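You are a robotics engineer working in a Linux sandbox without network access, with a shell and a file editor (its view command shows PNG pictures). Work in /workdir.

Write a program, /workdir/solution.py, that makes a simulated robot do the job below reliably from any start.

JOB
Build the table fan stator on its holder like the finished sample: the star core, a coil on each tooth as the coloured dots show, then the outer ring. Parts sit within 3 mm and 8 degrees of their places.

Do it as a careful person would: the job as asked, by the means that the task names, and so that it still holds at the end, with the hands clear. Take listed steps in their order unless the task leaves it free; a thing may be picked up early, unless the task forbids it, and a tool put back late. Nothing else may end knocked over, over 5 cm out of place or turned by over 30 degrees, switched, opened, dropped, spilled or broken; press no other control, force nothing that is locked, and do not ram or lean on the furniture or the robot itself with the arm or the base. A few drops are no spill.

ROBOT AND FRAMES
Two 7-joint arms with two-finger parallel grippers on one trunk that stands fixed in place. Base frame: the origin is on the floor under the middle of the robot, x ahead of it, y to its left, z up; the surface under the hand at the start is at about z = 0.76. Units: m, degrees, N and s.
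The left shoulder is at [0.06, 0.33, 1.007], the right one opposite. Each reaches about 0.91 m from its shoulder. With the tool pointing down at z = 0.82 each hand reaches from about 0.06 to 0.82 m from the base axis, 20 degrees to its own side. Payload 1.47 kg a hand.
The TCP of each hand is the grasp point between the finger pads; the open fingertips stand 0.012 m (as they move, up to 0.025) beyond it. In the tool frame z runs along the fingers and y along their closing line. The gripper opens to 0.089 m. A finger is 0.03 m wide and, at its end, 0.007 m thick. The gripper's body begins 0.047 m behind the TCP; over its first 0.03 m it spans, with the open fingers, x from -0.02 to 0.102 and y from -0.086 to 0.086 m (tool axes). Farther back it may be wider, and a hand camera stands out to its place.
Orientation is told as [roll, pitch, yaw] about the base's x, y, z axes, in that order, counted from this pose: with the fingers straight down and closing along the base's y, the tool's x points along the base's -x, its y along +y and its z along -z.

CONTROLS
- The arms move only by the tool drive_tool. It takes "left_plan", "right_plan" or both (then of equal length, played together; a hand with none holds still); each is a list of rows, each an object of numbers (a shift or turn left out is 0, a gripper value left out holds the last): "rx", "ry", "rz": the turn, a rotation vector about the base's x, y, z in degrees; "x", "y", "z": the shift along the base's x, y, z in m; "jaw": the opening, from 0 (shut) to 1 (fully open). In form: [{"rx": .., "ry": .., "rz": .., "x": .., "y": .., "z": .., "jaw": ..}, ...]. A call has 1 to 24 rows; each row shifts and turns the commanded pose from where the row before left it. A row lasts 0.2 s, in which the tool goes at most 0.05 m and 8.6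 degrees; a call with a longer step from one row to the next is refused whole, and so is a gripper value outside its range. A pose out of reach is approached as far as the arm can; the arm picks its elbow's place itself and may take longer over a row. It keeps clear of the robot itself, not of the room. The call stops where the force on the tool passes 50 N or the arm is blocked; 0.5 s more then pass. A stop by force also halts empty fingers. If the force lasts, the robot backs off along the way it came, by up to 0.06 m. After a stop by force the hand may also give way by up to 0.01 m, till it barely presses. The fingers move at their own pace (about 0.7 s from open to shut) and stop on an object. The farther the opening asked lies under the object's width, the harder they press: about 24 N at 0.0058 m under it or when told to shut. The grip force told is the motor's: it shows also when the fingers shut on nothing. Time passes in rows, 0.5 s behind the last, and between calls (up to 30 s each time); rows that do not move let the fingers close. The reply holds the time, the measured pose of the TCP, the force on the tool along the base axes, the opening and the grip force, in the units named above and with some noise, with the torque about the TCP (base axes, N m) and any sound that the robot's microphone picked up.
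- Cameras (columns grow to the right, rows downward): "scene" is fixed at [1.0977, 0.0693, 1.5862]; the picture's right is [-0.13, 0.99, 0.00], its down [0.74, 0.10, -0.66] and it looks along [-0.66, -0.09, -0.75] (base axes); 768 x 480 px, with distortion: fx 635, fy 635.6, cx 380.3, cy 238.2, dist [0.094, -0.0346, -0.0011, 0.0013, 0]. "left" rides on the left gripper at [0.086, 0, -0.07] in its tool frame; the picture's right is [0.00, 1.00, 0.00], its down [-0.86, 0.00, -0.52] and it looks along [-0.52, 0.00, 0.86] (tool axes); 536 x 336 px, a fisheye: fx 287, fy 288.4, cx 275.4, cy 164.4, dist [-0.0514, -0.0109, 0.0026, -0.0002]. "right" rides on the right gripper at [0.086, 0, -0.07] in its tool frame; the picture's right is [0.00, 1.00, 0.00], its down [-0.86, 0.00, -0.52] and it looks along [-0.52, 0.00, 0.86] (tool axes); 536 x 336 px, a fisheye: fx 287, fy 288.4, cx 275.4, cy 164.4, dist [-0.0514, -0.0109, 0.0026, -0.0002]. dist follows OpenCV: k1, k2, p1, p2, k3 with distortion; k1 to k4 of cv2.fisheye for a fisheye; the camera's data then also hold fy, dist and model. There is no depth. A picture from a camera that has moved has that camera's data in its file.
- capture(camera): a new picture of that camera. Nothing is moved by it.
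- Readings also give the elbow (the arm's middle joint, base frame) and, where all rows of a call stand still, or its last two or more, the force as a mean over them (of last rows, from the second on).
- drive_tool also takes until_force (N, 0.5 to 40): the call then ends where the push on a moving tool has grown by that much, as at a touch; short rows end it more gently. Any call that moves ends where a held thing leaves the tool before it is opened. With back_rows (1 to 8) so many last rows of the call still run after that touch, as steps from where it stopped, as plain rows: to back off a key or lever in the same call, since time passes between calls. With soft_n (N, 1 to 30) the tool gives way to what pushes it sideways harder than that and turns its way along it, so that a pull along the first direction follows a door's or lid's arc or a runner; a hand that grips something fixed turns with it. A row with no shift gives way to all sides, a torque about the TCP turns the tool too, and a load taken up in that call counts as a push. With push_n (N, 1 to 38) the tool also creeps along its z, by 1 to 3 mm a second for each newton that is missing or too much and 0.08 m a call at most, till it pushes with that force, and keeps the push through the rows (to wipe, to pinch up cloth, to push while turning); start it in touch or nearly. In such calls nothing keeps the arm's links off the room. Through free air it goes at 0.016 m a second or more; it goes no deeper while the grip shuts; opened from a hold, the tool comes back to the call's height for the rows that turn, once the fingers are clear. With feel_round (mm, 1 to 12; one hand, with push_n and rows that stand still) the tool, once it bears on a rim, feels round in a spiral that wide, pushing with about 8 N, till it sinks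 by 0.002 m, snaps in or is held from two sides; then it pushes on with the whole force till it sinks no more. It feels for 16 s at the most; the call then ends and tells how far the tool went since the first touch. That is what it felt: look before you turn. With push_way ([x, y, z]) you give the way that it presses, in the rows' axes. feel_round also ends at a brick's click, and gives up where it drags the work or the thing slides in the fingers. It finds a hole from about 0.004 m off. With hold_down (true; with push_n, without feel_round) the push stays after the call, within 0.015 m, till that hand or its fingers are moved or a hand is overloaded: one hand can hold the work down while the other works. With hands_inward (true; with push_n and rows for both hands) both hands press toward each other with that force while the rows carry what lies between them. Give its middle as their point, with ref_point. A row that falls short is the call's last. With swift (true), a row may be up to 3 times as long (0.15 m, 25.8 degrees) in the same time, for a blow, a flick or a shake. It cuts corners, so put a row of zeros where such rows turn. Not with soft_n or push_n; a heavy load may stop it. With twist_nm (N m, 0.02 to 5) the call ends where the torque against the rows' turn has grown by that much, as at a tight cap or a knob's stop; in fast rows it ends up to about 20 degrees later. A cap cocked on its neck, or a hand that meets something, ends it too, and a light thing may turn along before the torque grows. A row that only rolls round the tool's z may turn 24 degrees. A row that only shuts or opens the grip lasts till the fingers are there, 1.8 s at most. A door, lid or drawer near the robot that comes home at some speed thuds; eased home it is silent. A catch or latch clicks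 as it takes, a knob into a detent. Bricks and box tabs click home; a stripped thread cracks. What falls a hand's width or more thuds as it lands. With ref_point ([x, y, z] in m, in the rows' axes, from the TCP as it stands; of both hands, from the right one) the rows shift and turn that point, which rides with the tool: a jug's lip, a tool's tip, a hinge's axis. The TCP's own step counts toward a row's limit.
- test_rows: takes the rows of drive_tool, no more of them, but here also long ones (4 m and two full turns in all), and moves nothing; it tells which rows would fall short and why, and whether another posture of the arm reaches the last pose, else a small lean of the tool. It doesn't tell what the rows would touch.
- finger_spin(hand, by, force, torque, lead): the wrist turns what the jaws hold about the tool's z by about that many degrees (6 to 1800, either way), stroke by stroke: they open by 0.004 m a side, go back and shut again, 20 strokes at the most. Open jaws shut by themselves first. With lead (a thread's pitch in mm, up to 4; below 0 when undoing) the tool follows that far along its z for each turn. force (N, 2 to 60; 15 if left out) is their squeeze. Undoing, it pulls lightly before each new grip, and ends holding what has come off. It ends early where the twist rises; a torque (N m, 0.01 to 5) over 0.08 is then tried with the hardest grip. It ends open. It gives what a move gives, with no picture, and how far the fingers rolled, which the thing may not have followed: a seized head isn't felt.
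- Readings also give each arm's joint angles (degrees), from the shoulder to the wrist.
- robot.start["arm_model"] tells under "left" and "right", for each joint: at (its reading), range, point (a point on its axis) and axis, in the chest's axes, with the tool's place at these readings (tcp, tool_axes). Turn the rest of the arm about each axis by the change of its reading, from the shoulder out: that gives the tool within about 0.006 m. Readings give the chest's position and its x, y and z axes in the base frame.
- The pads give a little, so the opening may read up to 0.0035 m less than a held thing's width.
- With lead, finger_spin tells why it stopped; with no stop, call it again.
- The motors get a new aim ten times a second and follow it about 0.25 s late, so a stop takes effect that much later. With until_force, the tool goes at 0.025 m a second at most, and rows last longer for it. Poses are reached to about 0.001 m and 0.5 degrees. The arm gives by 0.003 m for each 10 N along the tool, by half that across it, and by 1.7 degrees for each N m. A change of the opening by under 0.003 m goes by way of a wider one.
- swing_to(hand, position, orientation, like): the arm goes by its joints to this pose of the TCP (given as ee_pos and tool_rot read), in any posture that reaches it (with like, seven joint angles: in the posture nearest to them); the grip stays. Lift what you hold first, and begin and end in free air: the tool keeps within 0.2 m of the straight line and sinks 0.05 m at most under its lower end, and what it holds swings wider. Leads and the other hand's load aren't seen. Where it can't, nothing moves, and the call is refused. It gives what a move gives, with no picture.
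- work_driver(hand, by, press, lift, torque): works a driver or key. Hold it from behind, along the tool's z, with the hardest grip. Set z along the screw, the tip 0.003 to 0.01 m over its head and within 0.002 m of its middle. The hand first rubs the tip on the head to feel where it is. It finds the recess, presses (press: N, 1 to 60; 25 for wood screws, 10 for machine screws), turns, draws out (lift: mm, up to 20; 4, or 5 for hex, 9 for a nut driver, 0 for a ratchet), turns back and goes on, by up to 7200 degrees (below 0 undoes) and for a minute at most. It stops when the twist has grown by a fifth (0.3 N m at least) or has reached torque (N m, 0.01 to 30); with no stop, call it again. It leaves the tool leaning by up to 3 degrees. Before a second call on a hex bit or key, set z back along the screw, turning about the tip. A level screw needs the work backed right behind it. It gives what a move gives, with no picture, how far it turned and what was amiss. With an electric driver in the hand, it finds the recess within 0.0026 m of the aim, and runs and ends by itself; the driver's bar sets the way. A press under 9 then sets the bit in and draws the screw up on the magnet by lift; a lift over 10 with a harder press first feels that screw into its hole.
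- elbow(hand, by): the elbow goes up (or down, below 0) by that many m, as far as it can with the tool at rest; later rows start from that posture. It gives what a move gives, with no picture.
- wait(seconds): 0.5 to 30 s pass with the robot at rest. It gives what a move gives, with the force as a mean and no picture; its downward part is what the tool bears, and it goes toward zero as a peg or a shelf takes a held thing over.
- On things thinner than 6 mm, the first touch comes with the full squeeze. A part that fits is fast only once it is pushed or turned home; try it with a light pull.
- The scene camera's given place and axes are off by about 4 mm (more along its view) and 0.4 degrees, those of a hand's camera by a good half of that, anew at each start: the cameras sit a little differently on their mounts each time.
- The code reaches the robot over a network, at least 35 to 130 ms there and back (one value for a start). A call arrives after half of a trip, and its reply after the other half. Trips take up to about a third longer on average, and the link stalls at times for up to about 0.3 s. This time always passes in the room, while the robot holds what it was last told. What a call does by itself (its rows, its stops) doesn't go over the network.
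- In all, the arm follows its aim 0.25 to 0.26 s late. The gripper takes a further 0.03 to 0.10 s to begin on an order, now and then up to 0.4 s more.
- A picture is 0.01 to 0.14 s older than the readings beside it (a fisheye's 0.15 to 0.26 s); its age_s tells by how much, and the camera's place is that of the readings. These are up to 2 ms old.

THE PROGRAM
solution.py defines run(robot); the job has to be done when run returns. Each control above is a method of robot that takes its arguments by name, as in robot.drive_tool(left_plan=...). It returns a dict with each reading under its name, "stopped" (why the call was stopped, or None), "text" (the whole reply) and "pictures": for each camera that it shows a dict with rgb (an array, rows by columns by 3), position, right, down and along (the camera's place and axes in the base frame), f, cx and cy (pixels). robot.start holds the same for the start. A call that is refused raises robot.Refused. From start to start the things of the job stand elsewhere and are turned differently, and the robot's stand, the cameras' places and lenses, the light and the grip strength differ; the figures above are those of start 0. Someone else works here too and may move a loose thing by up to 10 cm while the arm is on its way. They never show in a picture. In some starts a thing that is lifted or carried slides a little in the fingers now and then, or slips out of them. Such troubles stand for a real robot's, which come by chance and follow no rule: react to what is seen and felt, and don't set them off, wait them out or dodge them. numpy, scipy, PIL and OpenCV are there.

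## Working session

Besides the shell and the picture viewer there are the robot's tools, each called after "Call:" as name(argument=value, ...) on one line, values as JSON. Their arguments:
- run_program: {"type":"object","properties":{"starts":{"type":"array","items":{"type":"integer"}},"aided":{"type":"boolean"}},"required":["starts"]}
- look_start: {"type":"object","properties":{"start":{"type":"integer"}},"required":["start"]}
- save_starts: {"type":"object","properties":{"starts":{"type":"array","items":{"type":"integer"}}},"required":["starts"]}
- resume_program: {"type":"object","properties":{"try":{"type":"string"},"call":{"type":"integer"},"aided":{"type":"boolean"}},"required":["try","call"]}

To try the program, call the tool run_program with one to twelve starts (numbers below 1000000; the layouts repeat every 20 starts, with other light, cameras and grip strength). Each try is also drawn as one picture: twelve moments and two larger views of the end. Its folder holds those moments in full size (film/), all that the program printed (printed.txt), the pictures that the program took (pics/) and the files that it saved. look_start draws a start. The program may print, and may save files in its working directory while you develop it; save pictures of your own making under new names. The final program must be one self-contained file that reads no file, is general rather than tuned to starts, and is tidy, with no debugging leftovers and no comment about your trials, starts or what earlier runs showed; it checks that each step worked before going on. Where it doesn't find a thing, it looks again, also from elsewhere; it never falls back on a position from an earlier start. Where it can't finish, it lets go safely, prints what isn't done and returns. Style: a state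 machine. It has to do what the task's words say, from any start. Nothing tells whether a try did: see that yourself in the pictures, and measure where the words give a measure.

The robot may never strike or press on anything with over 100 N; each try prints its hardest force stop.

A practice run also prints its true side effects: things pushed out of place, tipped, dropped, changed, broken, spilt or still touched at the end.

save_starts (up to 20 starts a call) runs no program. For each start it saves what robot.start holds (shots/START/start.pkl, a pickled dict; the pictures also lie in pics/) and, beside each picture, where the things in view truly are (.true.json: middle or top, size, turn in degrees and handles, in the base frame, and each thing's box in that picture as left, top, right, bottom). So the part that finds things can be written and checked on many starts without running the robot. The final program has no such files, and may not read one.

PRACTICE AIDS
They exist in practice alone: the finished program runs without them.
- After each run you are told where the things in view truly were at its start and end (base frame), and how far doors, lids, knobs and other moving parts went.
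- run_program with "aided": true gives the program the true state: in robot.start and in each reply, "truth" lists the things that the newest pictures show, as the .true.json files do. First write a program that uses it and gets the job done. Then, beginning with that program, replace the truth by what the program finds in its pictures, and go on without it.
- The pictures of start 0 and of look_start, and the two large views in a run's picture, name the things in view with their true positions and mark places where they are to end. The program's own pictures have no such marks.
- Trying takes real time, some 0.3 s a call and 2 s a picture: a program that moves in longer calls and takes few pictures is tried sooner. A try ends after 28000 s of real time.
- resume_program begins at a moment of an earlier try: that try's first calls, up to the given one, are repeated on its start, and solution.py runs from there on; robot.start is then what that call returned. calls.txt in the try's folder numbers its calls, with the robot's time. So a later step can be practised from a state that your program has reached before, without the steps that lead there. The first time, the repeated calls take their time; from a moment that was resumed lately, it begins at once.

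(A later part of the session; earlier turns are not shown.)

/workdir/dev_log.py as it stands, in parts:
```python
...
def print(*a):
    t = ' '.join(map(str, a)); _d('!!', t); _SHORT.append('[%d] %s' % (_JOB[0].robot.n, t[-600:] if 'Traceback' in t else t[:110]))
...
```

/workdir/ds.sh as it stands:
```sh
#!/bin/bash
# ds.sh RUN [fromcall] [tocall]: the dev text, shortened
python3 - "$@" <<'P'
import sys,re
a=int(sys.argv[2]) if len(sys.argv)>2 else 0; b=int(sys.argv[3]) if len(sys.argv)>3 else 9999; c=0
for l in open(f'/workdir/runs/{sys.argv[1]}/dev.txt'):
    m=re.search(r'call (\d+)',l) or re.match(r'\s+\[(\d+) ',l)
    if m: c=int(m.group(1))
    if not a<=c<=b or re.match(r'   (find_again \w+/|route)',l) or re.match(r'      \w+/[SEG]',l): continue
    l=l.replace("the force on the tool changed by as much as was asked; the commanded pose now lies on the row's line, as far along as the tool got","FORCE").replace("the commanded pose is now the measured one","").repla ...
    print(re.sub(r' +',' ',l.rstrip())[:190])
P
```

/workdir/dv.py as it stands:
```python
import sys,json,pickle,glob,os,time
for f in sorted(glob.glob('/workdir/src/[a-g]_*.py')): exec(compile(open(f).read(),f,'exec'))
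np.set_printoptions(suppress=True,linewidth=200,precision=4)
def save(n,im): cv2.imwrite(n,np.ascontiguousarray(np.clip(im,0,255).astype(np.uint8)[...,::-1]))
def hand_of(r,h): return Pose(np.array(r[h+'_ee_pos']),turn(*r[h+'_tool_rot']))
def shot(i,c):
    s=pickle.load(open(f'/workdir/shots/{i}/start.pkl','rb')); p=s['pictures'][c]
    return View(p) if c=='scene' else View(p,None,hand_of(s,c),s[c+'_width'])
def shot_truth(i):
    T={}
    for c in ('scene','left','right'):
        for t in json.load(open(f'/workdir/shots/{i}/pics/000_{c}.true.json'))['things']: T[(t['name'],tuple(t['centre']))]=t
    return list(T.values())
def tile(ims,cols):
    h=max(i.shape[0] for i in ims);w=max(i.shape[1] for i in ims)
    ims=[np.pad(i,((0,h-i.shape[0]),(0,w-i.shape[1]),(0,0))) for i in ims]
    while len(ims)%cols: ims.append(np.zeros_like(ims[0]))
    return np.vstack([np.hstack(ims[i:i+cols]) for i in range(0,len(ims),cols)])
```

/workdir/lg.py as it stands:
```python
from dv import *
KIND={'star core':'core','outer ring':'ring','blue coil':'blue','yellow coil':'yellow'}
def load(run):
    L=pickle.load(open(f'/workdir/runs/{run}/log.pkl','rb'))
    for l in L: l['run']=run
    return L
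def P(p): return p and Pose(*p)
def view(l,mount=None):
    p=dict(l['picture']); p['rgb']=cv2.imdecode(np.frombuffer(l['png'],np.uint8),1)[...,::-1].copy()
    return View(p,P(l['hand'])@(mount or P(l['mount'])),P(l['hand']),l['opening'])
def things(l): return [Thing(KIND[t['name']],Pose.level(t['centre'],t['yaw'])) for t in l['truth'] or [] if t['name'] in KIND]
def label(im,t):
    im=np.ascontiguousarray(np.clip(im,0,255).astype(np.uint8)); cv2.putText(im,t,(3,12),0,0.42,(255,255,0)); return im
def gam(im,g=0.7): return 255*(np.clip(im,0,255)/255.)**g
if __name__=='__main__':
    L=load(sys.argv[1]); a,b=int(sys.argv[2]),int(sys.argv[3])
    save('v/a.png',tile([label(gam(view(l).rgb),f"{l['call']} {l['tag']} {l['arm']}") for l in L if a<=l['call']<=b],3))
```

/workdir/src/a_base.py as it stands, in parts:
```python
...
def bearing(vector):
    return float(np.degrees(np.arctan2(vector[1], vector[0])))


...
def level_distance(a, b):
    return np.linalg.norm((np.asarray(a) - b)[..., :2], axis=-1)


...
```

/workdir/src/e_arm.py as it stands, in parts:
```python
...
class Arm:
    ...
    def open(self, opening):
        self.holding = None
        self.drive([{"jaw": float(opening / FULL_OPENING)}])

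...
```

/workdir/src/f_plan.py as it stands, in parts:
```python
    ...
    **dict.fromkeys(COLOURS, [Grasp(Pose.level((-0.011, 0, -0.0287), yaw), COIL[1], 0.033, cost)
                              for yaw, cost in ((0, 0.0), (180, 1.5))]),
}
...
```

```bash
cd /workdir && cat > t12.py <<'E'
from lg import *
for run in sys.argv[1:]:
    L=load(run); print(run); last={}
    H=[t for l in L for t in l['truth'] or [] if 'holder' in t['name']][0]; hc=np.array(H['centre'])
    for l in L:
        row=[]
        core=[t for t in l['truth'] or [] if t['name']=='star core']
        if not core or level_distance(core[0]['centre'],hc)>0.01: continue
        c=np.array(core[0]['centre'])
        for t in l['truth']:
            if 'coil' in t['name'] and level_distance(t['centre'],hc)<0.05 and t['centre'][2]<0.79:
                d=np.array(t['centre'])-hc; k=int(round((bearing(d)-H['yaw'])/45))%8
                row.append((k,round(1000*level_distance(d,0),1),round(1000*level_distance(t['centre'],c),1)))
        s='core %s %s '%(((c-hc)*1000).round(1)[:2],core[0]['yaw'])+' '.join('%d:%s/%s'%r for r in sorted(row))
        if l['tag'] in('push_coil','check_coils','lower_on') or l is L[-1]: print(l['call'],'%.0f'%l['t'],l['tag'],s)
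E
python3 t12.py 013_start8 013_start9 013_start7; python3 -c "
import json
d=json.load(open('/workdir/shots/0/pics/000_scene.true.json'))
print(d.keys())
for t in d['things']: print({k:v for k,v in t.items() if k!='box'})
"
```

```text
013_start8
dict_keys(['time_s', 'things'])
{'name': 'star core', 'centre': [0.603, 0.159, 0.77], 'size': [0.104, 0.104, 0.02], 'yaw': -83.0, 'tilt': 0, 'foot_top_z': [0.76, 0.78]}
{'name': 'blue coil', 'centre': [0.662, 0.071, 0.776], 'size': [0.016, 0.023, 0.033], 'yaw': -160.0, 'tilt': 0, 'foot_top_z': [0.76, 0.793]}
{'name': 'blue coil', 'centre': [0.557, -0.115, 0.776], 'size': [0.016, 0.023, 0.033], 'yaw': 178.0, 'tilt': 0, 'foot_top_z': [0.76, 0.793]}
{'name': 'blue coil', 'centre': [0.502, 0.166, 0.776], 'size': [0.016, 0.023, 0.033], 'yaw': 36.0, 'tilt': 0, 'foot_top_z': [0.76, 0.793]}
{'name': 'blue coil', 'centre': [0.511, 0.309, 0.776], 'size': [0.016, 0.023, 0.033], 'yaw': -23.0, 'tilt': 0, 'foot_top_z': [0.76, 0.793]}
{'name': 'yellow coil', 'centre': [0.472, -0.083, 0.776], 'size': [0.016, 0.023, 0.033], 'yaw': -148.0, 'tilt': 0, 'foot_top_z': [0.76, 0.793]}
{'name': 'yellow coil', 'centre': [0.653, -0.081, 0.776], 'size': [0.016, 0.023, 0.033], 'yaw': 52.0, 'tilt': 0, 'foot_top_z': [0.76, 0.793]}
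{'name': 'yellow coil', 'centre': [0.587, -0.198, 0.776], 'size': [0.016, 0.023, 0.033], 'yaw': -159.0, 'tilt': 0, 'foot_top_z': [0.76, 0.793]}
{'name': 'yellow coil', 'centre': [0.641, -0.187, 0.776], 'size': [0.016, 0.023, 0.033], 'yaw': -7.0, 'tilt': 0, 'foot_top_z': [0.76, 0.793]}
{'name': 'outer ring', 'centre': [0.594, -0.308, 0.77], 'size': [0.121, 0.121, 0.02], 'yaw': -101.0, 'tilt': 0, 'foot_top_z': [0.76, 0.78]}
{'name': 'finished sample stator', 'centre': [0.615, 0.322, 0.79], 'size': [0.122, 0.122, 0.033], 'yaw': -90.0, 'tilt': 0, 'foot_top_z': [0.774, 0.807]}
{'name': 'oil can', 'centre': [0.755, -0.29, 0.853], 'size': [0.186, 0.078, 0.186], 'yaw': 110.0, 'tilt': 0, 'foot_top_z': [0.76, 0.946], 'handles': [[0.724, -0.204, 0.819]]}Traceback (most recent call last):
  File "/workdir/t12.py", line 4, in <module>
    H=[t for l in L for t in l['truth'] or [] if 'holder' in t['name']][0]; hc=np.array(H['centre'])
      ~~~~~~~~~~~~~~~~~~~~~~~~~~~~~~~~~~~~~~~~~~~~~~~~~~~~~~~~~~~~~~~~~^^^
IndexError: list index out of range
```

```bash
cd /workdir && sed -i "s/^    H=\[t for l.*/    H=dict(yaw=P(L[-1]['holder']).yaw); hc=P(L[-1]['holder']).point/" t12.py && python3 t12.py 013_start8 013_start9 013_start7; ls runs/013_start9; grep -o '"[a-z_]*":' shots/0/pics/000_scene.true.json | sort | uniq -c
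```

```text
013_start8
56 103 lower_on core [-0.   0.6] 180.0 
96 165 push_coil core [ 1.  -0.4] 180.0 5:42.0/42.4
119 197 push_coil core [-1.  -0.4] 180.0 0:42.0/43.0 5:43.4/42.4
141 231 push_coil core [-0.  -0.4] 180.0 0:43.0/43.0 2:41.6/42.0 5:43.4/43.1
162 263 push_coil core [-0.  -1.4] -179.0 0:43.0/43.0 2:41.6/43.0 4:42.0/42.0 5:44.2/43.1
185 302 push_coil core [-0.   0.6] 180.0 0:43.0/43.0 2:43.6/43.0 4:43.0/43.0 5:43.4/43.8 6:42.4/43.0
207 337 push_coil core [-0.  -0.4] -180.0 0:43.0/43.0 2:43.6/44.0 3:42.1/42.4 4:43.0/43.0 5:43.4/43.1 6:43.4/43.0
241 391 push_coil core [-1.   0.6] -180.0 0:44.0/45.0 2:43.6/43.0 3:43.6/42.4 4:43.0/42.0 5:43.4/43.1 6:43.4/44.0 7:42.0/43.1
302 485 push_coil core [-1.  -0.4] 180.0 0:45.0/46.0 1:41.4/42.4 2:44.6/45.0 3:43.6/43.1 4:43.0/42.0 5:43.4/42.4 6:43.4/43.0 7:42.7/43.1
307 496 check_coils core [-1.  -0.4] 180.0 0:45.0/46.0 1:41.4/42.4 2:44.6/45.0 3:43.6/43.1 4:43.0/42.0 5:43.4/42.4 6:43.4/43.0 7:42.7/43.1
310 500 check_coils core [-1.  -0.4] 180.0 0:45.0/46.0 1:41.4/42.4 2:44.6/45.0 3:43.6/43.1 4:43.0/42.0 5:43.4/42.4 6:43.4/43.0 7:42.7/43.1
313 505 check_coils core [-1.  -0.4] 180.0 0:45.0/46.0 1:41.4/42.4 2:44.6/45.0 3:43.6/43.1 4:43.0/42.0 5:43.4/42.4 6:43.4/43.0 7:42.7/43.1
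316 510 check_coils core [-1.  -0.4] 180.0 0:45.0/46.0 1:41.4/42.4 2:44.6/45.0 3:43.6/43.1 4:43.0/42.0 5:43.4/42.4 6:43.4/43.0 7:42.7/43.1
413 678 push_coil core [-1.  -0.4] 180.0 0:42.0/43.0 1:42.1/43.1 2:44.6/45.0 3:43.6/43.1 4:43.0/42.0 5:43.4/42.4 6:43.4/43.0 7:42.0/42.4
563 916 approach core [-1.  -0.4] 180.0 0:42.0/43.0 1:42.1/43.1 2:44.6/45.0 3:43.6/43.1 4:43.0/42.0 5:43.4/42.4 6:43.4/43.0 7:42.0/42.4
013_start9
54 98 lower_on core [-0.  -0.3] -134.0 
94 159 push_coil core [1.  0.7] -135.0 5:42.6/43.8
117 191 push_coil core [-0.  -1.3] -135.0 2:41.7/43.0 5:43.3/42.4
140 224 push_coil core [-0.  -1.3] -135.0 2:41.7/43.0 3:42.2/43.1 5:43.3/42.4
164 255 push_coil core [-0.   0.7] -136.0 2:43.7/43.0 3:42.9/42.4 5:42.6/43.1 6:42.3/43.0
186 286 push_coil core [ 1.  -0.3] -135.0 2:43.7/44.0 3:43.6/44.6 4:42.0/43.0 5:42.6/43.1 6:43.3/43.0
211 324 push_coil core [-1.  -0.3] -135.0 0:42.0/43.0 2:43.7/44.0 3:43.6/43.1 4:43.0/42.0 5:43.3/42.4 6:43.3/43.0
232 354 push_coil core [-1.   0.7] -135.0 0:43.0/44.0 2:43.7/43.0 3:43.6/42.4 4:43.0/42.0 5:43.3/43.1 6:44.3/45.0 7:42.6/43.8
260 398 push_coil core [-1.  -0.3] -135.0 0:43.0/44.0 1:42.9/43.8 2:43.7/44.0 3:43.6/43.1 4:43.0/42.0 5:43.3/42.4 6:44.3/44.0 7:41.9/42.4
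264 402 check_coils core [-1.  -0.3] -135.0 0:43.0/44.0 1:42.9/43.8 2:43.7/44.0 3:43.6/43.1 4:43.0/42.0 5:43.3/42.4 6:44.3/44.0 7:41.9/42.4
267 407 check_coils core [-1.  -0.3] -135.0 0:43.0/44.0 1:42.9/43.8 2:43.7/44.0 3:43.6/43.1 4:43.0/42.0 5:43.3/42.4 6:44.3/44.0 7:41.9/42.4
270 412 check_coils core [-1.  -0.3] -135.0 0:43.0/44.0 1:42.9/43.8 2:43.7/44.0 3:43.6/43.1 4:43.0/42.0 5:43.3/42.4 6:44.3/44.0 7:41.9/42.4
273 416 check_coils core [-1.  -0.3] -135.0 0:43.0/44.0 1:42.9/43.8 2:43.7/44.0 3:43.6/43.1 4:43.0/42.0 5:43.3/42.4 6:44.3/44.0 7:41.9/42.4
302 459 push_coil core [-0.   0.7] -135.0 0:43.0/43.0 1:42.9/42.4 2:43.7/43.0 3:43.6/43.1 4:43.0/43.0 5:43.3/43.8 6:42.3/43.0 7:43.3/43.8
307 472 check_coils core [-0.   0.7] -135.0 0:43.0/43.0 1:42.9/42.4 2:43.7/43.0 3:43.6/43.1 4:43.0/43.0 5:43.3/43.8 6:42.3/43.0 7:43.3/43.8
310 476 check_coils core [-0.   0.7] -135.0 0:43.0/43.0 1:42.9/42.4 2:43.7/43.0 3:43.6/43.1 4:43.0/43.0 5:43.3/43.8 6:42.3/43.0 7:43.3/43.8
313 481 check_coils core [-0.   0.7] -135.0 0:43.0/43.0 1:42.9/42.4 2:43.7/43.0 3:43.6/43.1 4:43.0/43.0 5:43.3/43.8 6:42.3/43.0 7:43.3/43.8
316 486 check_coils core [-0.   0.7] -135.0 0:43.0/43.0 1:42.9/42.4 2:43.7/43.0 3:43.6/43.1 4:43.0/43.0 5:43.3/43.8 6:42.3/43.0 7:43.3/43.8
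330 508 lower_on core [-0.   0.7] -135.0 0:43.0/43.0 1:42.9/42.4 2:43.7/43.0 3:43.6/43.1 4:43.0/43.0 5:43.3/43.8 6:42.3/43.0 7:43.3/43.8
333 510 lower_on core [-0.   0.7] -135.0 0:43.0/43.0 1:42.9/42.4 2:43.7/43.0 3:43.6/43.1 4:43.0/43.0 5:43.3/43.8 6:42.3/43.0 7:43.3/43.8
354 539 examine core [-0.   0.7] -135.0 0:43.0/43.0 1:42.9/42.4 2:43.7/43.0 3:43.6/43.1 4:43.0/43.0 5:42.6/43.1 6:42.3/43.0 7:43.3/43.8
013_start7
56 100 lower_on core [ 0.1 -0.3] -180.0 
130 205 push_coil core [ 0.1 -1.3] -180.0 2:41.7/43.0
151 234 push_coil core [ 0.1 -1.3] 180.0 2:42.7/44.0 3:42.2/43.1
174 264 push_coil core [ 0.1 -0.3] -179.0 1:42.2/42.4 2:42.7/43.0 3:42.2/42.4
205 300 push_coil core [ 0.1 -0.3] -179.0 0:43.1/43.0 1:42.9/43.1 2:42.7/43.0 3:42.9/43.1
226 330 push_coil core [ 0.1 -0.3] 180.0 0:43.1/43.0 1:43.7/43.8 2:42.7/43.0 3:43.6/43.9 4:41.9/42.0
251 367 push_coil core [ 0.1 -0.3] 179.0 0:43.1/43.0 1:43.7/43.8 2:42.7/43.0 3:43.6/43.9 4:44.0/44.0 5:42.6/42.4
310 453 push_coil core [0.1 0.7] 180.0 0:44.1/44.0 1:42.9/42.4 2:43.7/43.0 3:43.6/43.1 4:43.9/44.0 5:42.6/43.1 6:42.3/43.0
384 556 push_coil core [0.1 0.7] -179.0 0:44.1/44.0 1:42.9/42.4 2:43.7/43.0 3:43.6/43.1 4:43.9/44.0 5:43.3/43.8 6:42.3/43.0 7:42.0/42.4
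388 561 check_coils core [0.1 0.7] -179.0 0:44.1/44.0 1:42.9/42.4 2:43.7/43.0 3:43.6/43.1 4:43.9/44.0 5:43.3/43.8 6:42.3/43.0 7:42.0/42.4
391 566 check_coils core [0.1 0.7] -179.0 0:44.1/44.0 1:42.9/42.4 2:43.7/43.0 3:43.6/43.1 4:43.9/44.0 5:43.3/43.8 6:42.3/43.0 7:42.0/42.4
394 570 check_coils core [0.1 0.7] -179.0 0:44.1/44.0 1:42.9/42.4 2:43.7/43.0 3:43.6/43.1 4:43.9/44.0 5:43.3/43.8 6:42.3/43.0 7:42.0/42.4
397 575 check_coils core [0.1 0.7] -179.0 0:44.1/44.0 1:42.9/42.4 2:43.7/43.0 3:43.6/43.1 4:43.9/44.0 5:43.3/43.8 6:42.3/43.0 7:42.0/42.4
425 616 push_coil core [0.1 0.7] -179.0 0:42.1/42.0 1:43.7/43.1 2:43.7/43.0 3:43.6/43.1 4:43.9/44.0 5:43.3/43.8 6:43.3/44.0 7:42.7/43.1
429 620 check_coils core [0.1 0.7] -179.0 0:42.1/42.0 1:43.7/43.1 2:43.7/43.0 3:43.6/43.1 4:43.9/44.0 5:43.3/43.8 6:43.3/44.0 7:42.7/43.1
432 624 check_coils core [0.1 0.7] -179.0 0:42.1/42.0 1:43.7/43.1 2:43.7/43.0 3:43.6/43.1 4:43.9/44.0 5:43.3/43.8 6:43.3/44.0 7:42.7/43.1
435 629 check_coils core [0.1 0.7] -179.0 0:42.1/42.0 1:43.7/43.1 2:43.7/43.0 3:43.6/43.1 4:43.9/44.0 5:43.3/43.8 6:43.3/44.0 7:42.7/43.1
438 634 check_coils core [0.1 0.7] -179.0 0:42.1/42.0 1:43.7/43.1 2:43.7/43.0 3:43.6/43.1 4:43.9/44.0 5:43.3/43.8 6:43.3/44.0 7:42.7/43.1
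454 654 lower_on core [0.1 0.7] -179.0 0:42.1/42.0 1:43.7/43.1 2:43.7/43.0 3:43.6/43.1 4:43.9/44.0 5:43.3/43.8 6:43.3/44.0 7:42.7/43.1
457 656 lower_on core [0.1 0.7] -179.0 0:42.1/42.0 1:43.7/43.1 2:43.7/43.0 3:43.6/43.1 4:43.9/44.0 5:43.3/43.8 6:43.3/44.0 7:42.7/43.1
493 715 examine core [0.1 0.7] -179.0 0:43.1/43.0 1:43.7/43.1 2:43.7/43.0 3:43.6/43.1 4:43.9/44.0 5:43.3/43.8 6:43.3/44.0 7:42.7/43.1
calls.txt
dev.txt
film
film.png
log.pkl
pics
printed.txt
solution.py
     12 "box":
     12 "centre":
     12 "foot_top_z":
      1 "handles":
     12 "name":
     12 "size":
      1 "things":
     12 "tilt":
      1 "time_s":
     12 "yaw":
```

```bash
cd /workdir && grep -h "gyaw -\?180" runs/013_*/dev.txt | cut -c1-220; grep -n "180" src_old/*.py | head -20; ./ds.sh 013_start6 200 999 | head -70
```

```text
-- move call 266 t=402 left blue/S [102.4 -67.   16.3] yaw 62 tilt 0 <err [ 4.3 -2.6  0.3] yaw -6, true tilt 0> tooth 0 cost 3.9 grasp [-11.   0. -29.] gyaw -180 pick tilt 0 cpu 0.1
-- move call 303 t=454 right yellow/S [  16.6 -265.6   16.3] yaw -196 tilt 0 <err [-0.5 -0.3  0.3] yaw -1, true tilt 0> tooth None cost 0.6 grasp [  0.   0. -25.] gyaw -180 pick tilt 22 cpu 0.7
-- move call 338 t=510 left yellow/E [ -49.9 -248.5   16.4] yaw -0 tilt 1 <err [-0.  -0.1  0.4] yaw -0, true tilt 0> tooth 7 cost 3.4 grasp [-11.   0. -29.] gyaw -180 pick tilt 1 cpu 0.1
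src_old/a_base.py:129:            return [self.pose.spun(roll, 0, yaw) for roll in (0, 180) for yaw in (0, 180)]
src_old/c_find.py:168:        axes = np.repeat([turn(yaw=yaw) @ rest for yaw in range(0, 180, 15)], len(shifts), axis=0)
src_old/e_plan.py:66:    strain = ramp(arm.stretch(hand), 0.64, REACH) + ramp(abs(arm.twist(hand) - 180), 140, 160) / 2
-- move call 210 t=320 left yellow/S [ -78.9 -228.7 16.3] yaw -267 tilt 0 <err [-1. -0.3 0.3] yaw -0, tt 0> tooth 1 cost 1.1 grasp [-11. 0. -29.] gyaw 0 pick tilt 0 cpu 0.1
 fit_coil land_coil [-0.6 0. -2. ] rot [-0. -3. -0.] share 0.70 across 1.7 w 0.0229 yellow/S [44.3 44.5 69.7] yaw 45 tilt 0 <err [ 0.2 -0.1 3.7] yaw 0, tt 2>
 measure_grip SLID
 [229 drive_tool 350.4s land_coil] stopped in row 7 (left hand): FORCE [] [0.1, -0.2, -0.3]
-- examine call 231 t=353 yellow/G [51. 50.1 27.9] yaw 45 tilt 0 <err [ 6.9 5.5 -38.1] yaw 0, tt 2>
 examine_coil yellow/S [51.4 50.4 26.3] yaw 45 tilt 2 <err [ 0.3 -0.2 0.3] yaw -0, tt 0> share 0.35
-- move call 244 t=370 left yellow/E [51.4 50.4 26.3] yaw 45 tilt 2 <err [ 0.3 -0.2 0.3] yaw -0, tt 0> tooth 1 cost 0.0 grasp [-11. 0. -29.] gyaw 0 pick tilt 2 cpu 0.1
 fit_coil land_coil [ 0.7 -0. -0.4] rot [-0. -0.7 -0. ] share 0.61 across 0.3 w 0.0229 yellow/S [44.2 45.1 70.2] yaw 45 tilt 0 <err [0.1 0.5 0.2] yaw -0, tt 2>
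 fit_coil push_coil [0.8 0.8 0. ] rot [0. 0. 1.4] share 0.72
-- move call 266 t=402 left blue/S [102.4 -67. 16.3] yaw 62 tilt 0 <err [ 4.3 -2.6 0.3] yaw -6, tt 0> tooth 0 cost 3.9 grasp [-11. 0. -29.] gyaw -180 pick tilt 0 cpu 0.1
 fit_coil land_coil [-0.5 0. 0.5] rot [ 0. 0.8 -0. ] share 0.76 across 0.1 w 0.0228 blue/S [63.6 -0.1 71. ] yaw -0 tilt 0 <err [0.5 0.3 0. ] yaw -0, tt 0>
 [286 drive_tool 429.1s push_coil] stopped in row 7 (left hand): FORCE [] [1.8, -1.2, -1.6]
 fit_coil push_coil [ 7.9 -1.8 0. ] rot [0. 0. 4.4] share 0.23
!! push coil: the blue coil is not home on its tooth
-- recover call 290 t=433
-- examine call 291 t=434 blue/G [57.7 -0.2 27.1] yaw -0 tilt 1 <err [-1.4 0.2 1.1] yaw -0, tt 0>
 examine_coil blue/S [59.5 -1.3 25.9] yaw -180 tilt 2 <err [ 0.4 -0.9 -0.1] yaw -0, tt 0> share 0.20
-- move call 303 t=454 right yellow/S [ 16.6 -265.6 16.3] yaw -196 tilt 0 <err [-0.5 -0.3 0.3] yaw -1, tt 0> tooth None cost 0.6 grasp [ 0. 0. -25.] gyaw -180 pick tilt 22 cpu 0.7
-- move call 308 t=466 right yellow/S [ 17.4 -265.4 16.3] yaw -194 tilt 0 <err [ 0.3 -0. 0.3] yaw 1, tt 0> tooth None cost 2.7 grasp [ 3. 0. -27.] gyaw -90 pick tilt 58 cpu 0.6
-- stand_coil call 321 t=485
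 [323 drive_tool 488.0s stand_coil] stopped in row 8 (right hand): FORCE [] [-0.4, -0.1, 0.4]
-- examine call 325 t=490 yellow/G [ -50.1 -250.3 16.4] yaw -180 tilt 0 <err [-67.2 15. 0.4] yaw 15, tt 0>
 examine_coil yellow/S [ -49.9 -248.5 16.4] yaw -0 tilt 1 <err [-0. -0.1 0.4] yaw -0, tt 0> share 0.35
-- move call 338 t=510 left yellow/E [ -49.9 -248.5 16.4] yaw -0 tilt 1 <err [-0. -0.1 0.4] yaw -0, tt 0> tooth 7 cost 3.4 grasp [-11. 0. -29.] gyaw -180 pick tilt 1 cpu 0.1
 fit_coil land_coil [-1.5 0. -1.7] rot [-0. -4.6 -0. ] share 0.70 across 2.2 w 0.0230 yellow/S [ 44.1 -45.3 70. ] yaw -45 tilt 0 <err [ 1. -0.9 6. ] yaw -0, tt 3>
 measure_grip SLID
 [358 drive_tool 546.2s land_coil] stopped in row 5 (left hand): FORCE [] [-0.1, 0.0, 0.6]
-- examine call 360 t=548 yellow/G [ 50.3 -50.6 31.8] yaw -45 tilt 0 <err [ 7.2 -6.2 -32.2] yaw 0, tt 3>
 examine_coil yellow/S [ 48. -48.8 26.5] yaw -225 tilt 0 <err [-0.1 -0.4 0.5] yaw -0, tt 0> share 0.49
-- move call 373 t=569 right yellow/E [ 48. -48.8 26.5] yaw -225 tilt 0 <err [-0.1 -0.4 0.5] yaw -0, tt 0> tooth 7 cost 1.8 grasp [-11. 0. -29.] gyaw 0 pick tilt 0 cpu 0.1
 fit_coil land_coil [ 0.1 -0. 0.1] rot [0. 0.1 0. ] share 0.79 across 0.1 w 0.0227 yellow/S [ 45.2 -45.3 70.7] yaw -45 tilt 0 <err [0.1 0.1 0.7] yaw -0, tt 0>
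 fit_coil push_coil [ 0.2 -0.4 0. ] rot [0. 0. 0.5] share 0.81
-- move call 399 t=608 left blue/E [59.5 -1.3 25.9] yaw -180 tilt 2 <err [-0.6 -2.9 -0.1] yaw 1, tt 0> tooth None cost 5.5 grasp [ 0. 0. -29.] gyaw 0 pick tilt 0 cpu 0.6
 [400 drive_tool 611.2s approach] None ['right hand out of reach, approached as far as the arm can: row 6 (row 6: the arm is stretched; short by 0.02 m and 0.0 degrees)'] [0.3, 0.1, 0.5]
!! approach: the right arm fell short
-- recover call 400 t=611
 [401 drive_tool 612.0s recover] None ['right hand out of reach, approached as far as the arm can: row 1 (row 1: the arm is stretched; short by 0.014 m and 0.0 degrees)'] [0.1, 0.2, -0.1]
!! recover: the right arm fell short
-- recover call 401 t=612
 [402 drive_tool 612.8s recover] None ['right hand out of reach, approached as far as the arm can: row 1 (row 1: the arm is stretched; short by 0.013 m and 0.0 degrees)'] [-0.6, 0.5, -0.4]
!! recover: the right arm fell short
-- recover call 402 t=613
 [403 drive_tool 613.6s recover] None ['right hand out of reach, approached as far as the arm can: row 1 (row 1: the arm is stretched; short by 0.013 m and 0.0 degrees)'] [0.3, 0.5, -0.1]
!! recover: the right arm fell short
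-- recover call 403 t=614
 [404 drive_tool 614.6s recover] None ['right hand out of reach, approached as far as the arm can: row 1 (row 1: the arm is stretched; short by 0.013 m and 0.0 degrees)'] [-0.8, -0.6, 0.7]
!! recover: the right arm fell short
-- recover call 404 t=615
 [405 drive_tool 615.4s recover] None ['right hand out of reach, approached as far as the arm can: row 1 (row 1: the arm is stretched; short by 0.014 m and 0.0 degrees)'] [-0.1, 0.6, 0.4]
!! recover: the right arm fell short
-- recover call 405 t=615
 [406 drive_tool 616.2s recover] None ['right hand out of reach, approached as far as the arm can: row 1 (row 1: the arm is stretched; short by 0.013 m and 0.0 degrees)'] [0.0, 1.1, -0.8]
!! recover: the right arm fell short
-- recover call 406 t=616
 [407 drive_tool 617.2s recover] None ['right hand out of reach, approached as far as the arm can: row 1 (row 1: the arm is stretched; short by 0.023 m and 0.0 degrees)'] [-0.1, -0.5, -0.2]
!! recover: the right arm fell short
-- recover call 407 t=617
 [408 drive_tool 618.0s recover] None ['right hand out of reach, approached as far as the arm can: row 1 (row 1: the arm is stretched; short by 0.01 m and 0.0 degrees)'] [0.0, 0.3, 0.1]
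!! recover: the right arm fell short
-- recover call 408 t=618
 [409 drive_tool 618.8s recover] None ['right hand out of reach, approached as far as the arm can: row 1 (row 1: the arm is stretched; short by 0.014 m and 0.0 degrees)'] [-0.3, -0.2, 0.6]
!! recover: the right arm fell short
-- recover call 409 t=619
 [410 drive_tool 619.6s recover] None ['right hand out of reach, approached as far as the arm can: row 1 (row 1: the arm is stretched; short by 0.013 m and 0.0 degrees)'] [-0.1, 0.3, 0.1]
!! recover: the right arm fell short
-- recover call 410 t=620
 [411 drive_tool 620.5s recover] None ['right hand out of reach, approached as far as the arm can: row 1 (row 1: the arm is stretched; short by 0.014 m and 0.0 degrees)'] [-0.2, 0.0, -0.2]
!! recover: the right arm fell short
-- recover call 411 t=620
 [412 drive_tool 621.3s recover] None ['right hand out of reach, approached as far as the arm can: row 1 (row 1: the arm is stretched; short by 0.014 m and 0.0 degrees)'] [0.9, -0.2, 0.1]Exception ignored on flushing sys.stdout:
BrokenPipeError: [Errno 32] Broken pipe
```

```bash
cd /workdir && grep -n "0\.011" src_old/*.py | cut -c1-200; cat t11.py; ./ds.sh 013_start7 | grep -v "fit_coil\|elbow" | head -70
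```

```text
src_old/c_find.py:88:COIL_BORE = np.array([0.011, 0.021])
src_old/e_plan.py:18:    "coil": [Grasp(Pose.level((-0.011, 0, -0.0287)), COIL[1], 0.033)],
src_old/f_job.py:242:        arm.feel(arm.aim.shifted(-0.0115 * UP), force=5, step=0.002)
# offline planner check on all layouts
from dv import *
KIND={'star core':'core','outer ring':'ring','blue coil':'blue','yellow coil':'yellow'}
class R:
    class Refused(Exception): pass
for i in (range(20) if len(sys.argv)<2 else map(int,sys.argv[1:])):
    r=R(); r.start=pickle.load(open(f'shots/{i}/start.pkl','rb')); T=shot_truth(i)
    H=at_height(np.array([t for t in T if 'sample' in t['name']][0]['centre'])-[0.034,0.325,0],PLATE)
    j=Job(r); b=j.bench; b.holder=Pose.level(H); b.sample=H+(0.034,0.325,0); b.can=H+(0.156,-0.266,0); b.colours=['blue','yellow']*4
    for a in j.arms: a.calibrated=True; a.is_wound=lambda:False
    b.loose=[Thing(KIND[t['name']],Pose.level(t['centre'],t['yaw'])) for t in T if t['name'] in KIND]; j.coils_checked=True
    o=f'{i:2d}'; t0=time.time()
    while True:
        s=j.choose()
        if s is not State.APPROACH: o+=' '+s.name; break
        m=j.move; b.forget(m.thing); m.arm.aim=m.pick; m.arm.holding=m.grasp.width
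        for a in j.arms: a.parked=a is not m.arm
        rt=j.planner(m.thing).route(m.arm,m.grasp.held,m.goal)
        o+=f" {m.arm.name[0]}{m.thing.kind[0]}{'' if m.tooth is None else m.tooth}{'R' if abs(wrap(m.grasp.held.yaw))>90 else ''}:{m.cost:.1f}/{len(rt)}/{max(Thing(m.thing.kind,h@m.grasp.held).foot-TABLE for h in rt)*1000:.0f}"
        if m.thing.is_coil:
            if m.tooth is None: b.loose.append(Thing(m.thing.kind,m.goal)); o+='(relay)'
            else: b.filled.add(m.tooth)
        else: setattr(b,m.thing.kind,b.place_of(m.thing.kind).pose)
    print(o,f'{time.time()-t0:.0f}s')
-- ready_arms call 0 t=0
-- find_holder call 2 t=6
-- calibrate call 2 t=6
 holder [ 0.4899 -0.0497 0.77 ] 0.13 sample None can [ 0.6439 -0.3017 0.805 ]
-- calibrate call 20 t=38
 holder [ 0.4899 -0.0497 0.77 ] 0.15 sample [0.5219 0.2743 0.803 ] can [ 0.6439 -0.3017 0.805 ]
-- move call 39 t=75 left core/S [-61.2 158.4 10. ] yaw 38 tilt 0 <err [-0.2 -0.3 0. ] yaw 0, tt 0> tooth None cost 0.6 grasp [ 0. -34. -22.] gyaw 0 pick tilt 0 cpu 0.2
-- lower_on call 53 t=98
 fit_outline [-0.2 0. 0.7] rot [-0.1 -0.3 0.4] share 0.80 w 0.0345 core/S [ 0.6 -0.5 63.9] yaw -180 tilt 0 <err [ 0.5 -0.2 0.9] yaw 0, tt 0>
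-- examine call 64 t=109 core/G [-0.2 -0. 29.7] yaw -180 tilt 0 <err [ -0.3 0.3 -33.3] yaw -0, tt 0>
 examine_outline core/S [-0.2 -0.6 26.7] yaw 0 tilt 0 <err [-0.3 -0.3 0.7] yaw 0, tt 0> share 0.84
-- move call 77 t=128 left blue/S [ 33.4 165.9 16.3] yaw 88 tilt 0 <err [ 1.3 -0.8 0.3] yaw -0, tt 0> tooth 2 cost 0.4 grasp [-11. 0. -29.] gyaw 0 pick tilt 0 cpu 0.8
 [92 drive_tool 151.4s land_coil] stopped in row 11 (left hand): FORCE [] [-0.6, 0.7, 0.8]
!! land coil: the coil touched something before it was down on the plate
-- recover call 92 t=151
-- examine call 95 t=155 blue/G [-1. 63.6 28.8] yaw -270 tilt 0 <err [ -0. 0.9 -41.2] yaw 0, tt 0>
 examine_coil blue/S [-0.8 63.7 26.5] yaw -270 tilt 2 <err [0.2 0.1 0.5] yaw 0, tt 0> share 0.26
-- move call 107 t=173 left blue/E [-0.8 63.7 26.5] yaw -270 tilt 2 <err [0.2 0.1 0.5] yaw 0, tt 0> tooth 2 cost 0.0 grasp [-11. 0. -29.] gyaw 0 pick tilt 2 cpu 1.0
-- move call 130 t=205 left yellow/S [-111.6 -144. 16.3] yaw -236 tilt 0 <err [-0.7 -0.7 0.3] yaw -1, tt 0> tooth 3 cost 0.6 grasp [-11. 0. -29.] gyaw 0 pick tilt 0 cpu 0.8
-- move call 151 t=234 left yellow/S [-100. 62.5 16.3] yaw -6 tilt 0 <err [-0.1 -1.2 0.3] yaw 4, tt 0> tooth 1 cost 0.6 grasp [-11. 0. -29.] gyaw 0 pick tilt 0 cpu 0.4
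-- move call 174 t=264 left blue/S [ 79.7 128.7 16.3] yaw 76 tilt 0 <err [-0.3 0. 0.3] yaw 1, tt 0> tooth 0 cost 0.6 grasp [-11. 0. -29.] gyaw 0 pick tilt 0 cpu 0.4
-- move call 205 t=300 left blue/S [80.8 87.5 16.3] yaw -184 tilt 0 <err [-0.2 -1.1 0.3] yaw -0, tt 0> tooth 4 cost 0.6 grasp [-11. 0. -29.] gyaw 0 pick tilt 0 cpu 0.2
-- move call 226 t=330 right yellow/S [ -85.7 -207. 16.3] yaw 13 tilt 0 <err [ 0.3 -0.6 0.3] yaw -1, tt 0> tooth 5 cost 0.8 grasp [-11. 0. -29.] gyaw 0 pick tilt 0 cpu 0.2
 [244 drive_tool 358.3s land_coil] stopped in row 11 (right hand): FORCE [] [0.0, 0.8, 1.3]
 [247 drive_tool 363.4s push_coil] stopped in row 13 (right hand): FORCE [] [-0.9, 0.3, 0.4]
-- move call 251 t=367 right blue/S [-98.7 297.4 16.3] yaw -233 tilt 0 <err [-0.7 -1.3 0.3] yaw 3, tt 0> tooth 6 cost 1.4 grasp [-11. 0. -29.] gyaw 0 pick tilt 0 cpu 0.1
 [263 drive_tool 385.4s carry] stopped in row 20 (right hand): the held thing left the tool; ['stopped in row 20 (right hand): the held thing left the tool; '] [0.6, -0.6, 0.2]
!! carry: the part slipped out of the fingers
-- recover call 263 t=385
-- examine call 265 t=388 blue/G [-66.6 -47.8 38.5] yaw -83 tilt 0 <err [-22.6 -49.5 12.5] yaw -82, tt 0>
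 examine_coil blue/S [-85.1 25.9 28.7] yaw 1 tilt 24 <err [ 4.9 -8.8 12.7] yaw 77, tt 0> share -0.31
-- search call 277 t=406 ['blue']
 holder [ 0.4899 -0.0497 0.77 ] 0.15 sample [0.5219 0.2743 0.803 ] can [ 0.6439 -0.3017 0.805 ]
-- move call 281 t=417 right blue/S [-89.2 33.1 16.3] yaw 82 tilt 0 <err [ 0.7 -1.6 0.3] yaw -22, tt 0> tooth 6 cost 0.5 grasp [-11. 0. -29.] gyaw 0 pick tilt 0 cpu 0.1
-- move call 310 t=453 right yellow/S [ 26.4 -293.8 16.3] yaw -221 tilt 0 <err [0.4 0.5 0.3] yaw 8, tt 0> tooth None cost 0.5 grasp [ -0. 0. -25.] gyaw 90 pick tilt 22 cpu 0.8
 find_again None
-- examine call 319 t=468 yellow/G [ 29.4 -290.1 11.3] yaw -226 tilt 90 <err [ 3.4 4.2 -4.7] yaw 3, tt 0>
 examine_coil yellow/S [ 26.4 -294.1 16.1] yaw -49 tilt 1 <err [0.4 0.2 0.1] yaw 0, tt 0> share 0.36
-- move call 331 t=484 right yellow/E [ 26.4 -294.1 16.1] yaw -49 tilt 1 <err [0.4 0.2 0.1] yaw 0, tt 0> tooth None cost 0.5 grasp [ 0. 0. -25.] gyaw -90 pick tilt 22 cpu 0.6
-- stand_coil call 345 t=507
 [347 drive_tool 509.9s stand_coil] stopped in row 8 (right hand): FORCE [] [0.9, 0.2, 0.8]
-- examine call 349 t=512 yellow/G [-100.2 -226. 16.1] yaw -45 tilt 1 <err [-126.3 68.3 0.1] yaw 4, tt 0>
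 examine_coil yellow/S [ -99.7 -225.9 15.9] yaw -45 tilt 1 <err [ 0.2 -0.5 -0.1] yaw 0, tt 0> share 0.33
-- move call 362 t=530 right yellow/E [ -99.7 -225.9 15.9] yaw -45 tilt 1 <err [ 0.2 -0.5 -0.1] yaw 0, tt 0> tooth 7 cost 0.7 grasp [-11. 0. -29.] gyaw 0 pick tilt 1 cpu 0.0
-- check_coils call 384 t=556
-- examine call 397 t=575 blue/G [42.3 0.3 26.2] yaw 0 tilt 0 <err [-1.8 -1.4 0.2] yaw -1, tt 0>
 examine_coil blue/S [44.2 1.1 26.5] yaw 1 tilt 2 <err [ 0.2 -0.6 0.5] yaw 0, tt 0> share 0.26
-- move call 409 t=592 left blue/E [44.2 1.1 26.5] yaw 1 tilt 2 <err [ 0.2 -0.6 0.5] yaw 0, tt 0> tooth 0 cost 2.4 grasp [-11. 0. -29.] gyaw 0 pick tilt 0 cpu 0.0
-- check_coils call 425 t=616
-- move call 438 t=634 left ring/S [ 2.2 -179.6 10. ] yaw 0 tilt 0 <err [ 0.1 -0.3 0. ] yaw -1, tt 0> tooth None cost 1.5 grasp [ 0. 56. -21.] gyaw 0 pick tilt 0 cpu 0.1
-- lower_on call 451 t=652
 fit_outline [ 1.9 0. -1.8] rot [-1.5 -0.4 -0.5] share 0.84 w 0.0080 ring/S [-1. -1.2 61.6] yaw -135 tilt 1 <err [-0. 0.1 -0.4] yaw -1, tt 2>
 measure_grip SLID
 fit_outline [ 0.1 -0.1 -0.1] rot [0.1 0.2 0.8] share 0.84 w 0.0080 ring/S [-0.3 0.7 64.2] yaw -134 tilt 0 <err [-0.4 0. 0.2] yaw 0, tt 0>
-- examine call 464 t=664 ring/G [-0.2 -0.6 47.1] yaw -135 tilt 0 <err [ -0.2 -1.3 -16.9] yaw -1, tt 0>
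 examine_outline ring/S [ 0.1 0.2 33.4] yaw 1 tilt 6 <err [0.1 0.6 0.4] yaw 0, tt 6> share 0.68
-- press_home call 477 t=682 ring/E [ 0.1 0.2 33.4] yaw 1 tilt 6 <err [0.1 0.6 0.4] yaw 0, tt 6>
-- examine call 481 t=696 ring/G [ 0.1 0.2 33.4] yaw 1 tilt 6 <err [0.1 0.6 0.4] yaw 0, tt 6>
 examine_outline ring/S [ 0. 0.9 27.4] yaw 1 tilt 1 <err [-0. 0.2 1.4] yaw 0, tt 0> share 0.72
-- finish call 493 t=715
!! The stator is built.
```

```bash
cd /workdir && ./ds.sh 013_start7 77 96; grep -h "land_coil\]" runs/013_*/dev.txt | cut -c1-100; sed -n 88,97p runs/013_start7/calls.txt | cut -c1-300; sed -i 's/for yaw, cost in ((0, 0.0), (180, 1.5))/for yaw, cost in ((0, 0.0),)/' src/f_plan.py; python3 t11.py
```

```text
-- move call 77 t=128 left blue/S [ 33.4 165.9 16.3] yaw 88 tilt 0 <err [ 1.3 -0.8 0.3] yaw -0, tt 0> tooth 2 cost 0.4 grasp [-11. 0. -29.] gyaw 0 pick tilt 0 cpu 0.8
 fit_coil land_coil [ 0.1 0. -0.8] rot [ 0. -0.7 0. ] share 0.57 across 0.4 w 0.0228 blue/S [-1.3 63.6 70.1] yaw -270 tilt 0 <err [-0.3 0.9 0.1] yaw 0, tt 0>
 [92 drive_tool 151.4s land_coil] stopped in row 11 (left hand): FORCE [] [-0.6, 0.7, 0.8]
!! land coil: the coil touched something before it was down on the plate
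-- recover call 92 t=151
-- examine call 95 t=155 blue/G [-1. 63.6 28.8] yaw -270 tilt 0 <err [ -0. 0.9 -41.2] yaw 0, tt 0>
 examine_coil blue/S [-0.8 63.7 26.5] yaw -270 tilt 2 <err [0.2 0.1 0.5] yaw 0, tt 0> share 0.26
      [229 drive_tool 350.4s land_coil] stopped in row 7 (left hand): the force on the tool changed 
      [358 drive_tool 546.2s land_coil] stopped in row 5 (left hand): the force on the tool changed 
      [92 drive_tool 151.4s land_coil] stopped in row 11 (left hand): the force on the tool changed 
      [244 drive_tool 358.3s land_coil] stopped in row 11 (right hand): the force on the tool change
      [179 drive_tool 293.9s land_coil] stopped in row 11 (right hand): the force on the tool change
88 146.3 s drive_tool
89 147.2 s drive_tool
90 148.2 s wait
91 148.3 s capture
92 151.4 s drive_tool
93 152.7 s drive_tool
94 153.9 s drive_tool
95 154.9 s drive_tool
96 158.5 s drive_tool
97 159.6 s wait
 0 lc:0.5/10/54 lb4:0.6/10/54 ly1:0.6/16/54 ry7:0.6/12/54 rb6:0.4/13/54 lb2:1.2/14/54 lb0:1.4/5/54 lyR:1.3/5/15(relay) ry5:0.7/7/54 ly:3.3/7/15(relay) ry3:1.0/12/54 rr:1.8/17/57 FINISH 4s
 1 lc:0.6/11/54 lb4:0.2/4/54 lb2:0.5/9/54 rb6:0.8/9/54 ry3:0.7/15/54 ry7:1.0/16/54 ly1:2.0/14/54 lb0:1.8/15/54 ry:2.3/8/15(relay) ry5:0.7/10/54 rr:1.4/11/57 FINISH 4s
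 2 lc:0.6/11/54 lb4:0.2/4/54 lb2:0.5/8/54 lb6:0.6/13/54 ly1:0.6/14/54 ry7:1.7/4/54 ry3:1.4/23/54 lb0:2.3/21/54 ry:0.9/11/15(relay) ry5:0.7/12/54 rr:1.5/12/57 FINISH 3s
 3 lc:0.7/9/54 lb2:0.6/10/54 lb4:0.8/15/54 ly1:0.9/13/54 ry7:1.0/4/54 rb6:0.9/16/54 ry5:1.2/17/54 rb0:1.7/13/54 ry3:5.2/23/54 rr:1.4/11/57 FINISH 2s
 4 lc:0.5/10/54 ly5:0.4/6/54 ly1:0.6/11/54 lb4:0.3/6/54 lb2:0.6/10/54 rb6:0.7/7/54 ry7:0.7/13/54 rb0:0.9/16/54 ryR:0.5/8/15(relay) ry3:0.9/17/54 rr:1.4/11/57 FINISH 3s
 5 lc:0.5/11/54 lb4:0.7/12/54 lb2:0.8/14/54 rb6:0.8/8/54 ry7:1.1/17/54 ly1:1.3/11/54 rb0:3.5/21/54 ryR:1.1/13/33(relay) ry3:0.7/13/54 ry:0.6/11/27(relay) ry5:0.4/7/54 rr:1.4/10/57 FINISH 5s
 6 lc:0.5/9/54 ly5:0.2/5/54 ly3:0.3/6/54 lb4:0.5/8/54 lb2:0.5/9/54 ly1:1.1/20/54 lb6:1.1/6/54 ry:0.7/5/15(relay) ry7:1.5/13/54 lb:1.0/12/15(relay) lb:0.0/2/15(relay) lbR:0.0/2/15(relay) lbR:0.0/2/15(relay) lbR:0.0/2/15(relay) lbR:0.0/2/15(relay) lbR:0.0/2/15(relay) lbR:0.0/2/15(relay) lbR:0.0/2/15(relay) lbR:0.0/2/15(relay) lbR:0.0/2/15(relay) lbR:0.0/2/15(relay) lbR:0.0/2/15(relay) lbR:0.0/2/15(relay) lbR:0.0/2/15(relay) lbR:0.0/2/15(relay) lbR:0.0/2/15(relay) lbR:0.0/2/15(relay) lbR:0.0/2/15(relay) lbR:0.0/2/15(relay) lbR:0.0/2/15(relay) lbR:0.0/2/15(relay) lbR:0.0/2/15(relay) lbR:0.0/2/15(relay) lbR:0.0/2/15(relay) lbR:0.0/2/15(relay) FINISH 35s
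 7 lc:0.6/10/54 ly3:0.3/6/54 lb2:0.4/7/54 lb0:0.6/11/54 lb4:0.6/12/54 ry5:0.8/10/54 ly1:1.3/18/54 lb6:1.1/24/54 ry:0.7/9/15(relay) ry7:0.7/13/54 rr:1.4/10/57 FINISH 3s
 8 rc:0.5/10/54 ry5:0.2/4/54 lb2:0.8/9/54 lb4:1.0/18/54 rb0:1.1/8/54 rb6:1.0/17/54 ry3:1.3/21/54 ry7:1.3/20/54 ry:8.2/11/33(relay) ly1:1.6/17/54 rr:1.7/11/57 FINISH 3s
 9 lc:0.5/10/54 ly5:0.3/5/54 lb6:0.5/18/54 lb2:0.6/11/54 ly1:0.9/20/54 lb4:1.1/19/54 rb0:1.2/14/54 ry7:0.9/17/54 ry3:1.3/21/54 rr:1.5/12/57 FINISH 3s
10 lc:0.6/11/54 ry7:0.8/11/54 ry5:0.9/14/54 rb6:1.1/20/54 lb4:1.2/17/54 lb2:0.9/17/54 ly1:1.1/15/54 rb0:1.8/12/54 ry:0.8/14/33(relay) ry3:0.8/13/54 rr:1.4/11/57 FINISH 4s
11 lc:0.4/8/54 ly5:0.4/11/54 ly3:0.4/9/54 lb0:0.5/9/54 lb2:0.6/8/54 ly1:0.6/10/54 rb6:0.8/11/54 ry7:1.0/18/54 rb4:1.1/16/54 rr:1.5/12/57 FINISH 3s
12 lc:0.6/10/54 ly3:0.5/8/54 lb6:0.6/10/54 ly1:0.8/14/54 lb4:0.9/16/54 lb2:1.1/17/54 ry7:1.5/17/54 rb0:1.8/15/54 ryR:2.1/7/33(relay) ry5:0.8/13/54 rr:1.5/11/57 FINISH 3s
13 lc:0.6/11/54 ly5:0.2/5/54 ly1:0.3/5/54 lb4:0.3/6/54 lb2:0.3/5/54 rb6:0.6/6/54 ry3:0.6/13/54 rb0:0.8/12/54 ry7:1.3/19/54 rr:1.6/13/57 FINISH 3s
14 rc:1.2/9/54 ry5:0.4/7/54 ry3:0.5/13/54 rb6:0.6/9/54 ry7:0.7/8/54 rb2:0.7/9/54 rb4:1.1/14/54 lb:0.6/6/15(relay) lbR:0.0/2/15(relay) lbR:0.0/2/15(relay) lbR:0.0/2/15(relay) lbR:0.0/2/15(relay) lbR:0.0/2/15(relay) lbR:0.0/2/15(relay) lbR:0.0/2/15(relay) lbR:0.0/2/15(relay) lbR:0.0/2/15(relay) lbR:0.0/2/15(relay) lbR:0.0/2/15(relay) lbR:0.0/2/15(relay) lbR:0.0/2/15(relay) lbR:0.0/2/15(relay) lbR:0.0/2/15(relay) lbR:0.0/2/15(relay) lbR:0.0/2/15(relay) lbR:0.0/2/15(relay) lbR:0.0/2/15(relay) lbR:0.0/2/15(relay) lbR:0.0/2/15(relay) lbR:0.0/2/15(relay) lbR:0.0/2/15(relay) lbR:0.0/2/15(relay) lbR:0.0/2/15(relay) FINISH 45s
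15 lc:0.5/10/54 ly3:0.3/6/54 lb6:0.3/7/54 lb4:0.7/12/54 lb2:0.8/14/54 ly1:1.0/6/54 ry7:2.1/15/54 ly5:3.3/24/54 lb:0.5/9/15(relay) lb:0.0/2/15(relay) lb:0.0/2/15(relay) lb:0.0/2/15(relay) lb:0.0/2/15(relay) lb:0.0/2/15(relay) lb:0.0/2/15(relay) lb:0.0/2/15(relay) lb:0.0/2/15(relay) lb:0.0/2/15(relay) lb:0.0/2/15(relay) lb:0.0/2/15(relay) lb:0.0/2/15(relay) lb:0.0/2/15(relay) lb:0.0/2/15(relay) lb:0.0/2/15(relay) lb:0.0/2/15(relay) lb:0.0/2/15(relay) lb:0.0/2/15(relay) lb:0.0/2/15(relay) lb:0.0/2/15(relay) lb:0.0/2/15(relay) lb:0.0/2/15(relay) lb:0.0/2/15(relay) lb:0.0/2/15(relay) lb:0.0/2/15(relay) FINISH 34s
16 lc:0.6/11/54 ly3:0.4/6/54 lb6:0.5/9/54 lb2:0.7/10/54 ly1:0.8/16/54 lb4:1.0/16/54 lb0:2.0/21/54 ry7:2.0/19/54 ryR:0.5/10/15(relay) ry5:0.7/12/54 rr:1.5/12/57 FINISH 3s
17 lc:0.6/10/54 lb4:0.3/6/54 ly5:0.4/6/54 ly1:0.5/6/54 lb6:0.7/15/54 lb2:1.0/16/54 lb0:1.4/17/54 ry7:1.4/18/54 ry3:10.7/21/54 rr:1.4/11/57 FINISH 4s
18 lc:0.5/10/54 lb4:0.2/4/54 rb6:0.7/9/54 ry7:0.6/11/54 lb2:1.0/11/54 ry3:1.4/18/54 rb0:1.6/17/54 ly1:2.5/20/54 ry5:4.6/13/54 rr:1.4/10/57 FINISH 3s
19 rc:0.5/9/54 ry5:0.4/8/54 rb6:0.5/8/54 rb4:0.6/10/54 rb2:0.6/10/54 ry3:1.1/18/54 ry7:1.2/18/54 ly1:1.3/15/54 lb0:1.4/21/54 lr:1.5/11/57 FINISH 3s
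```

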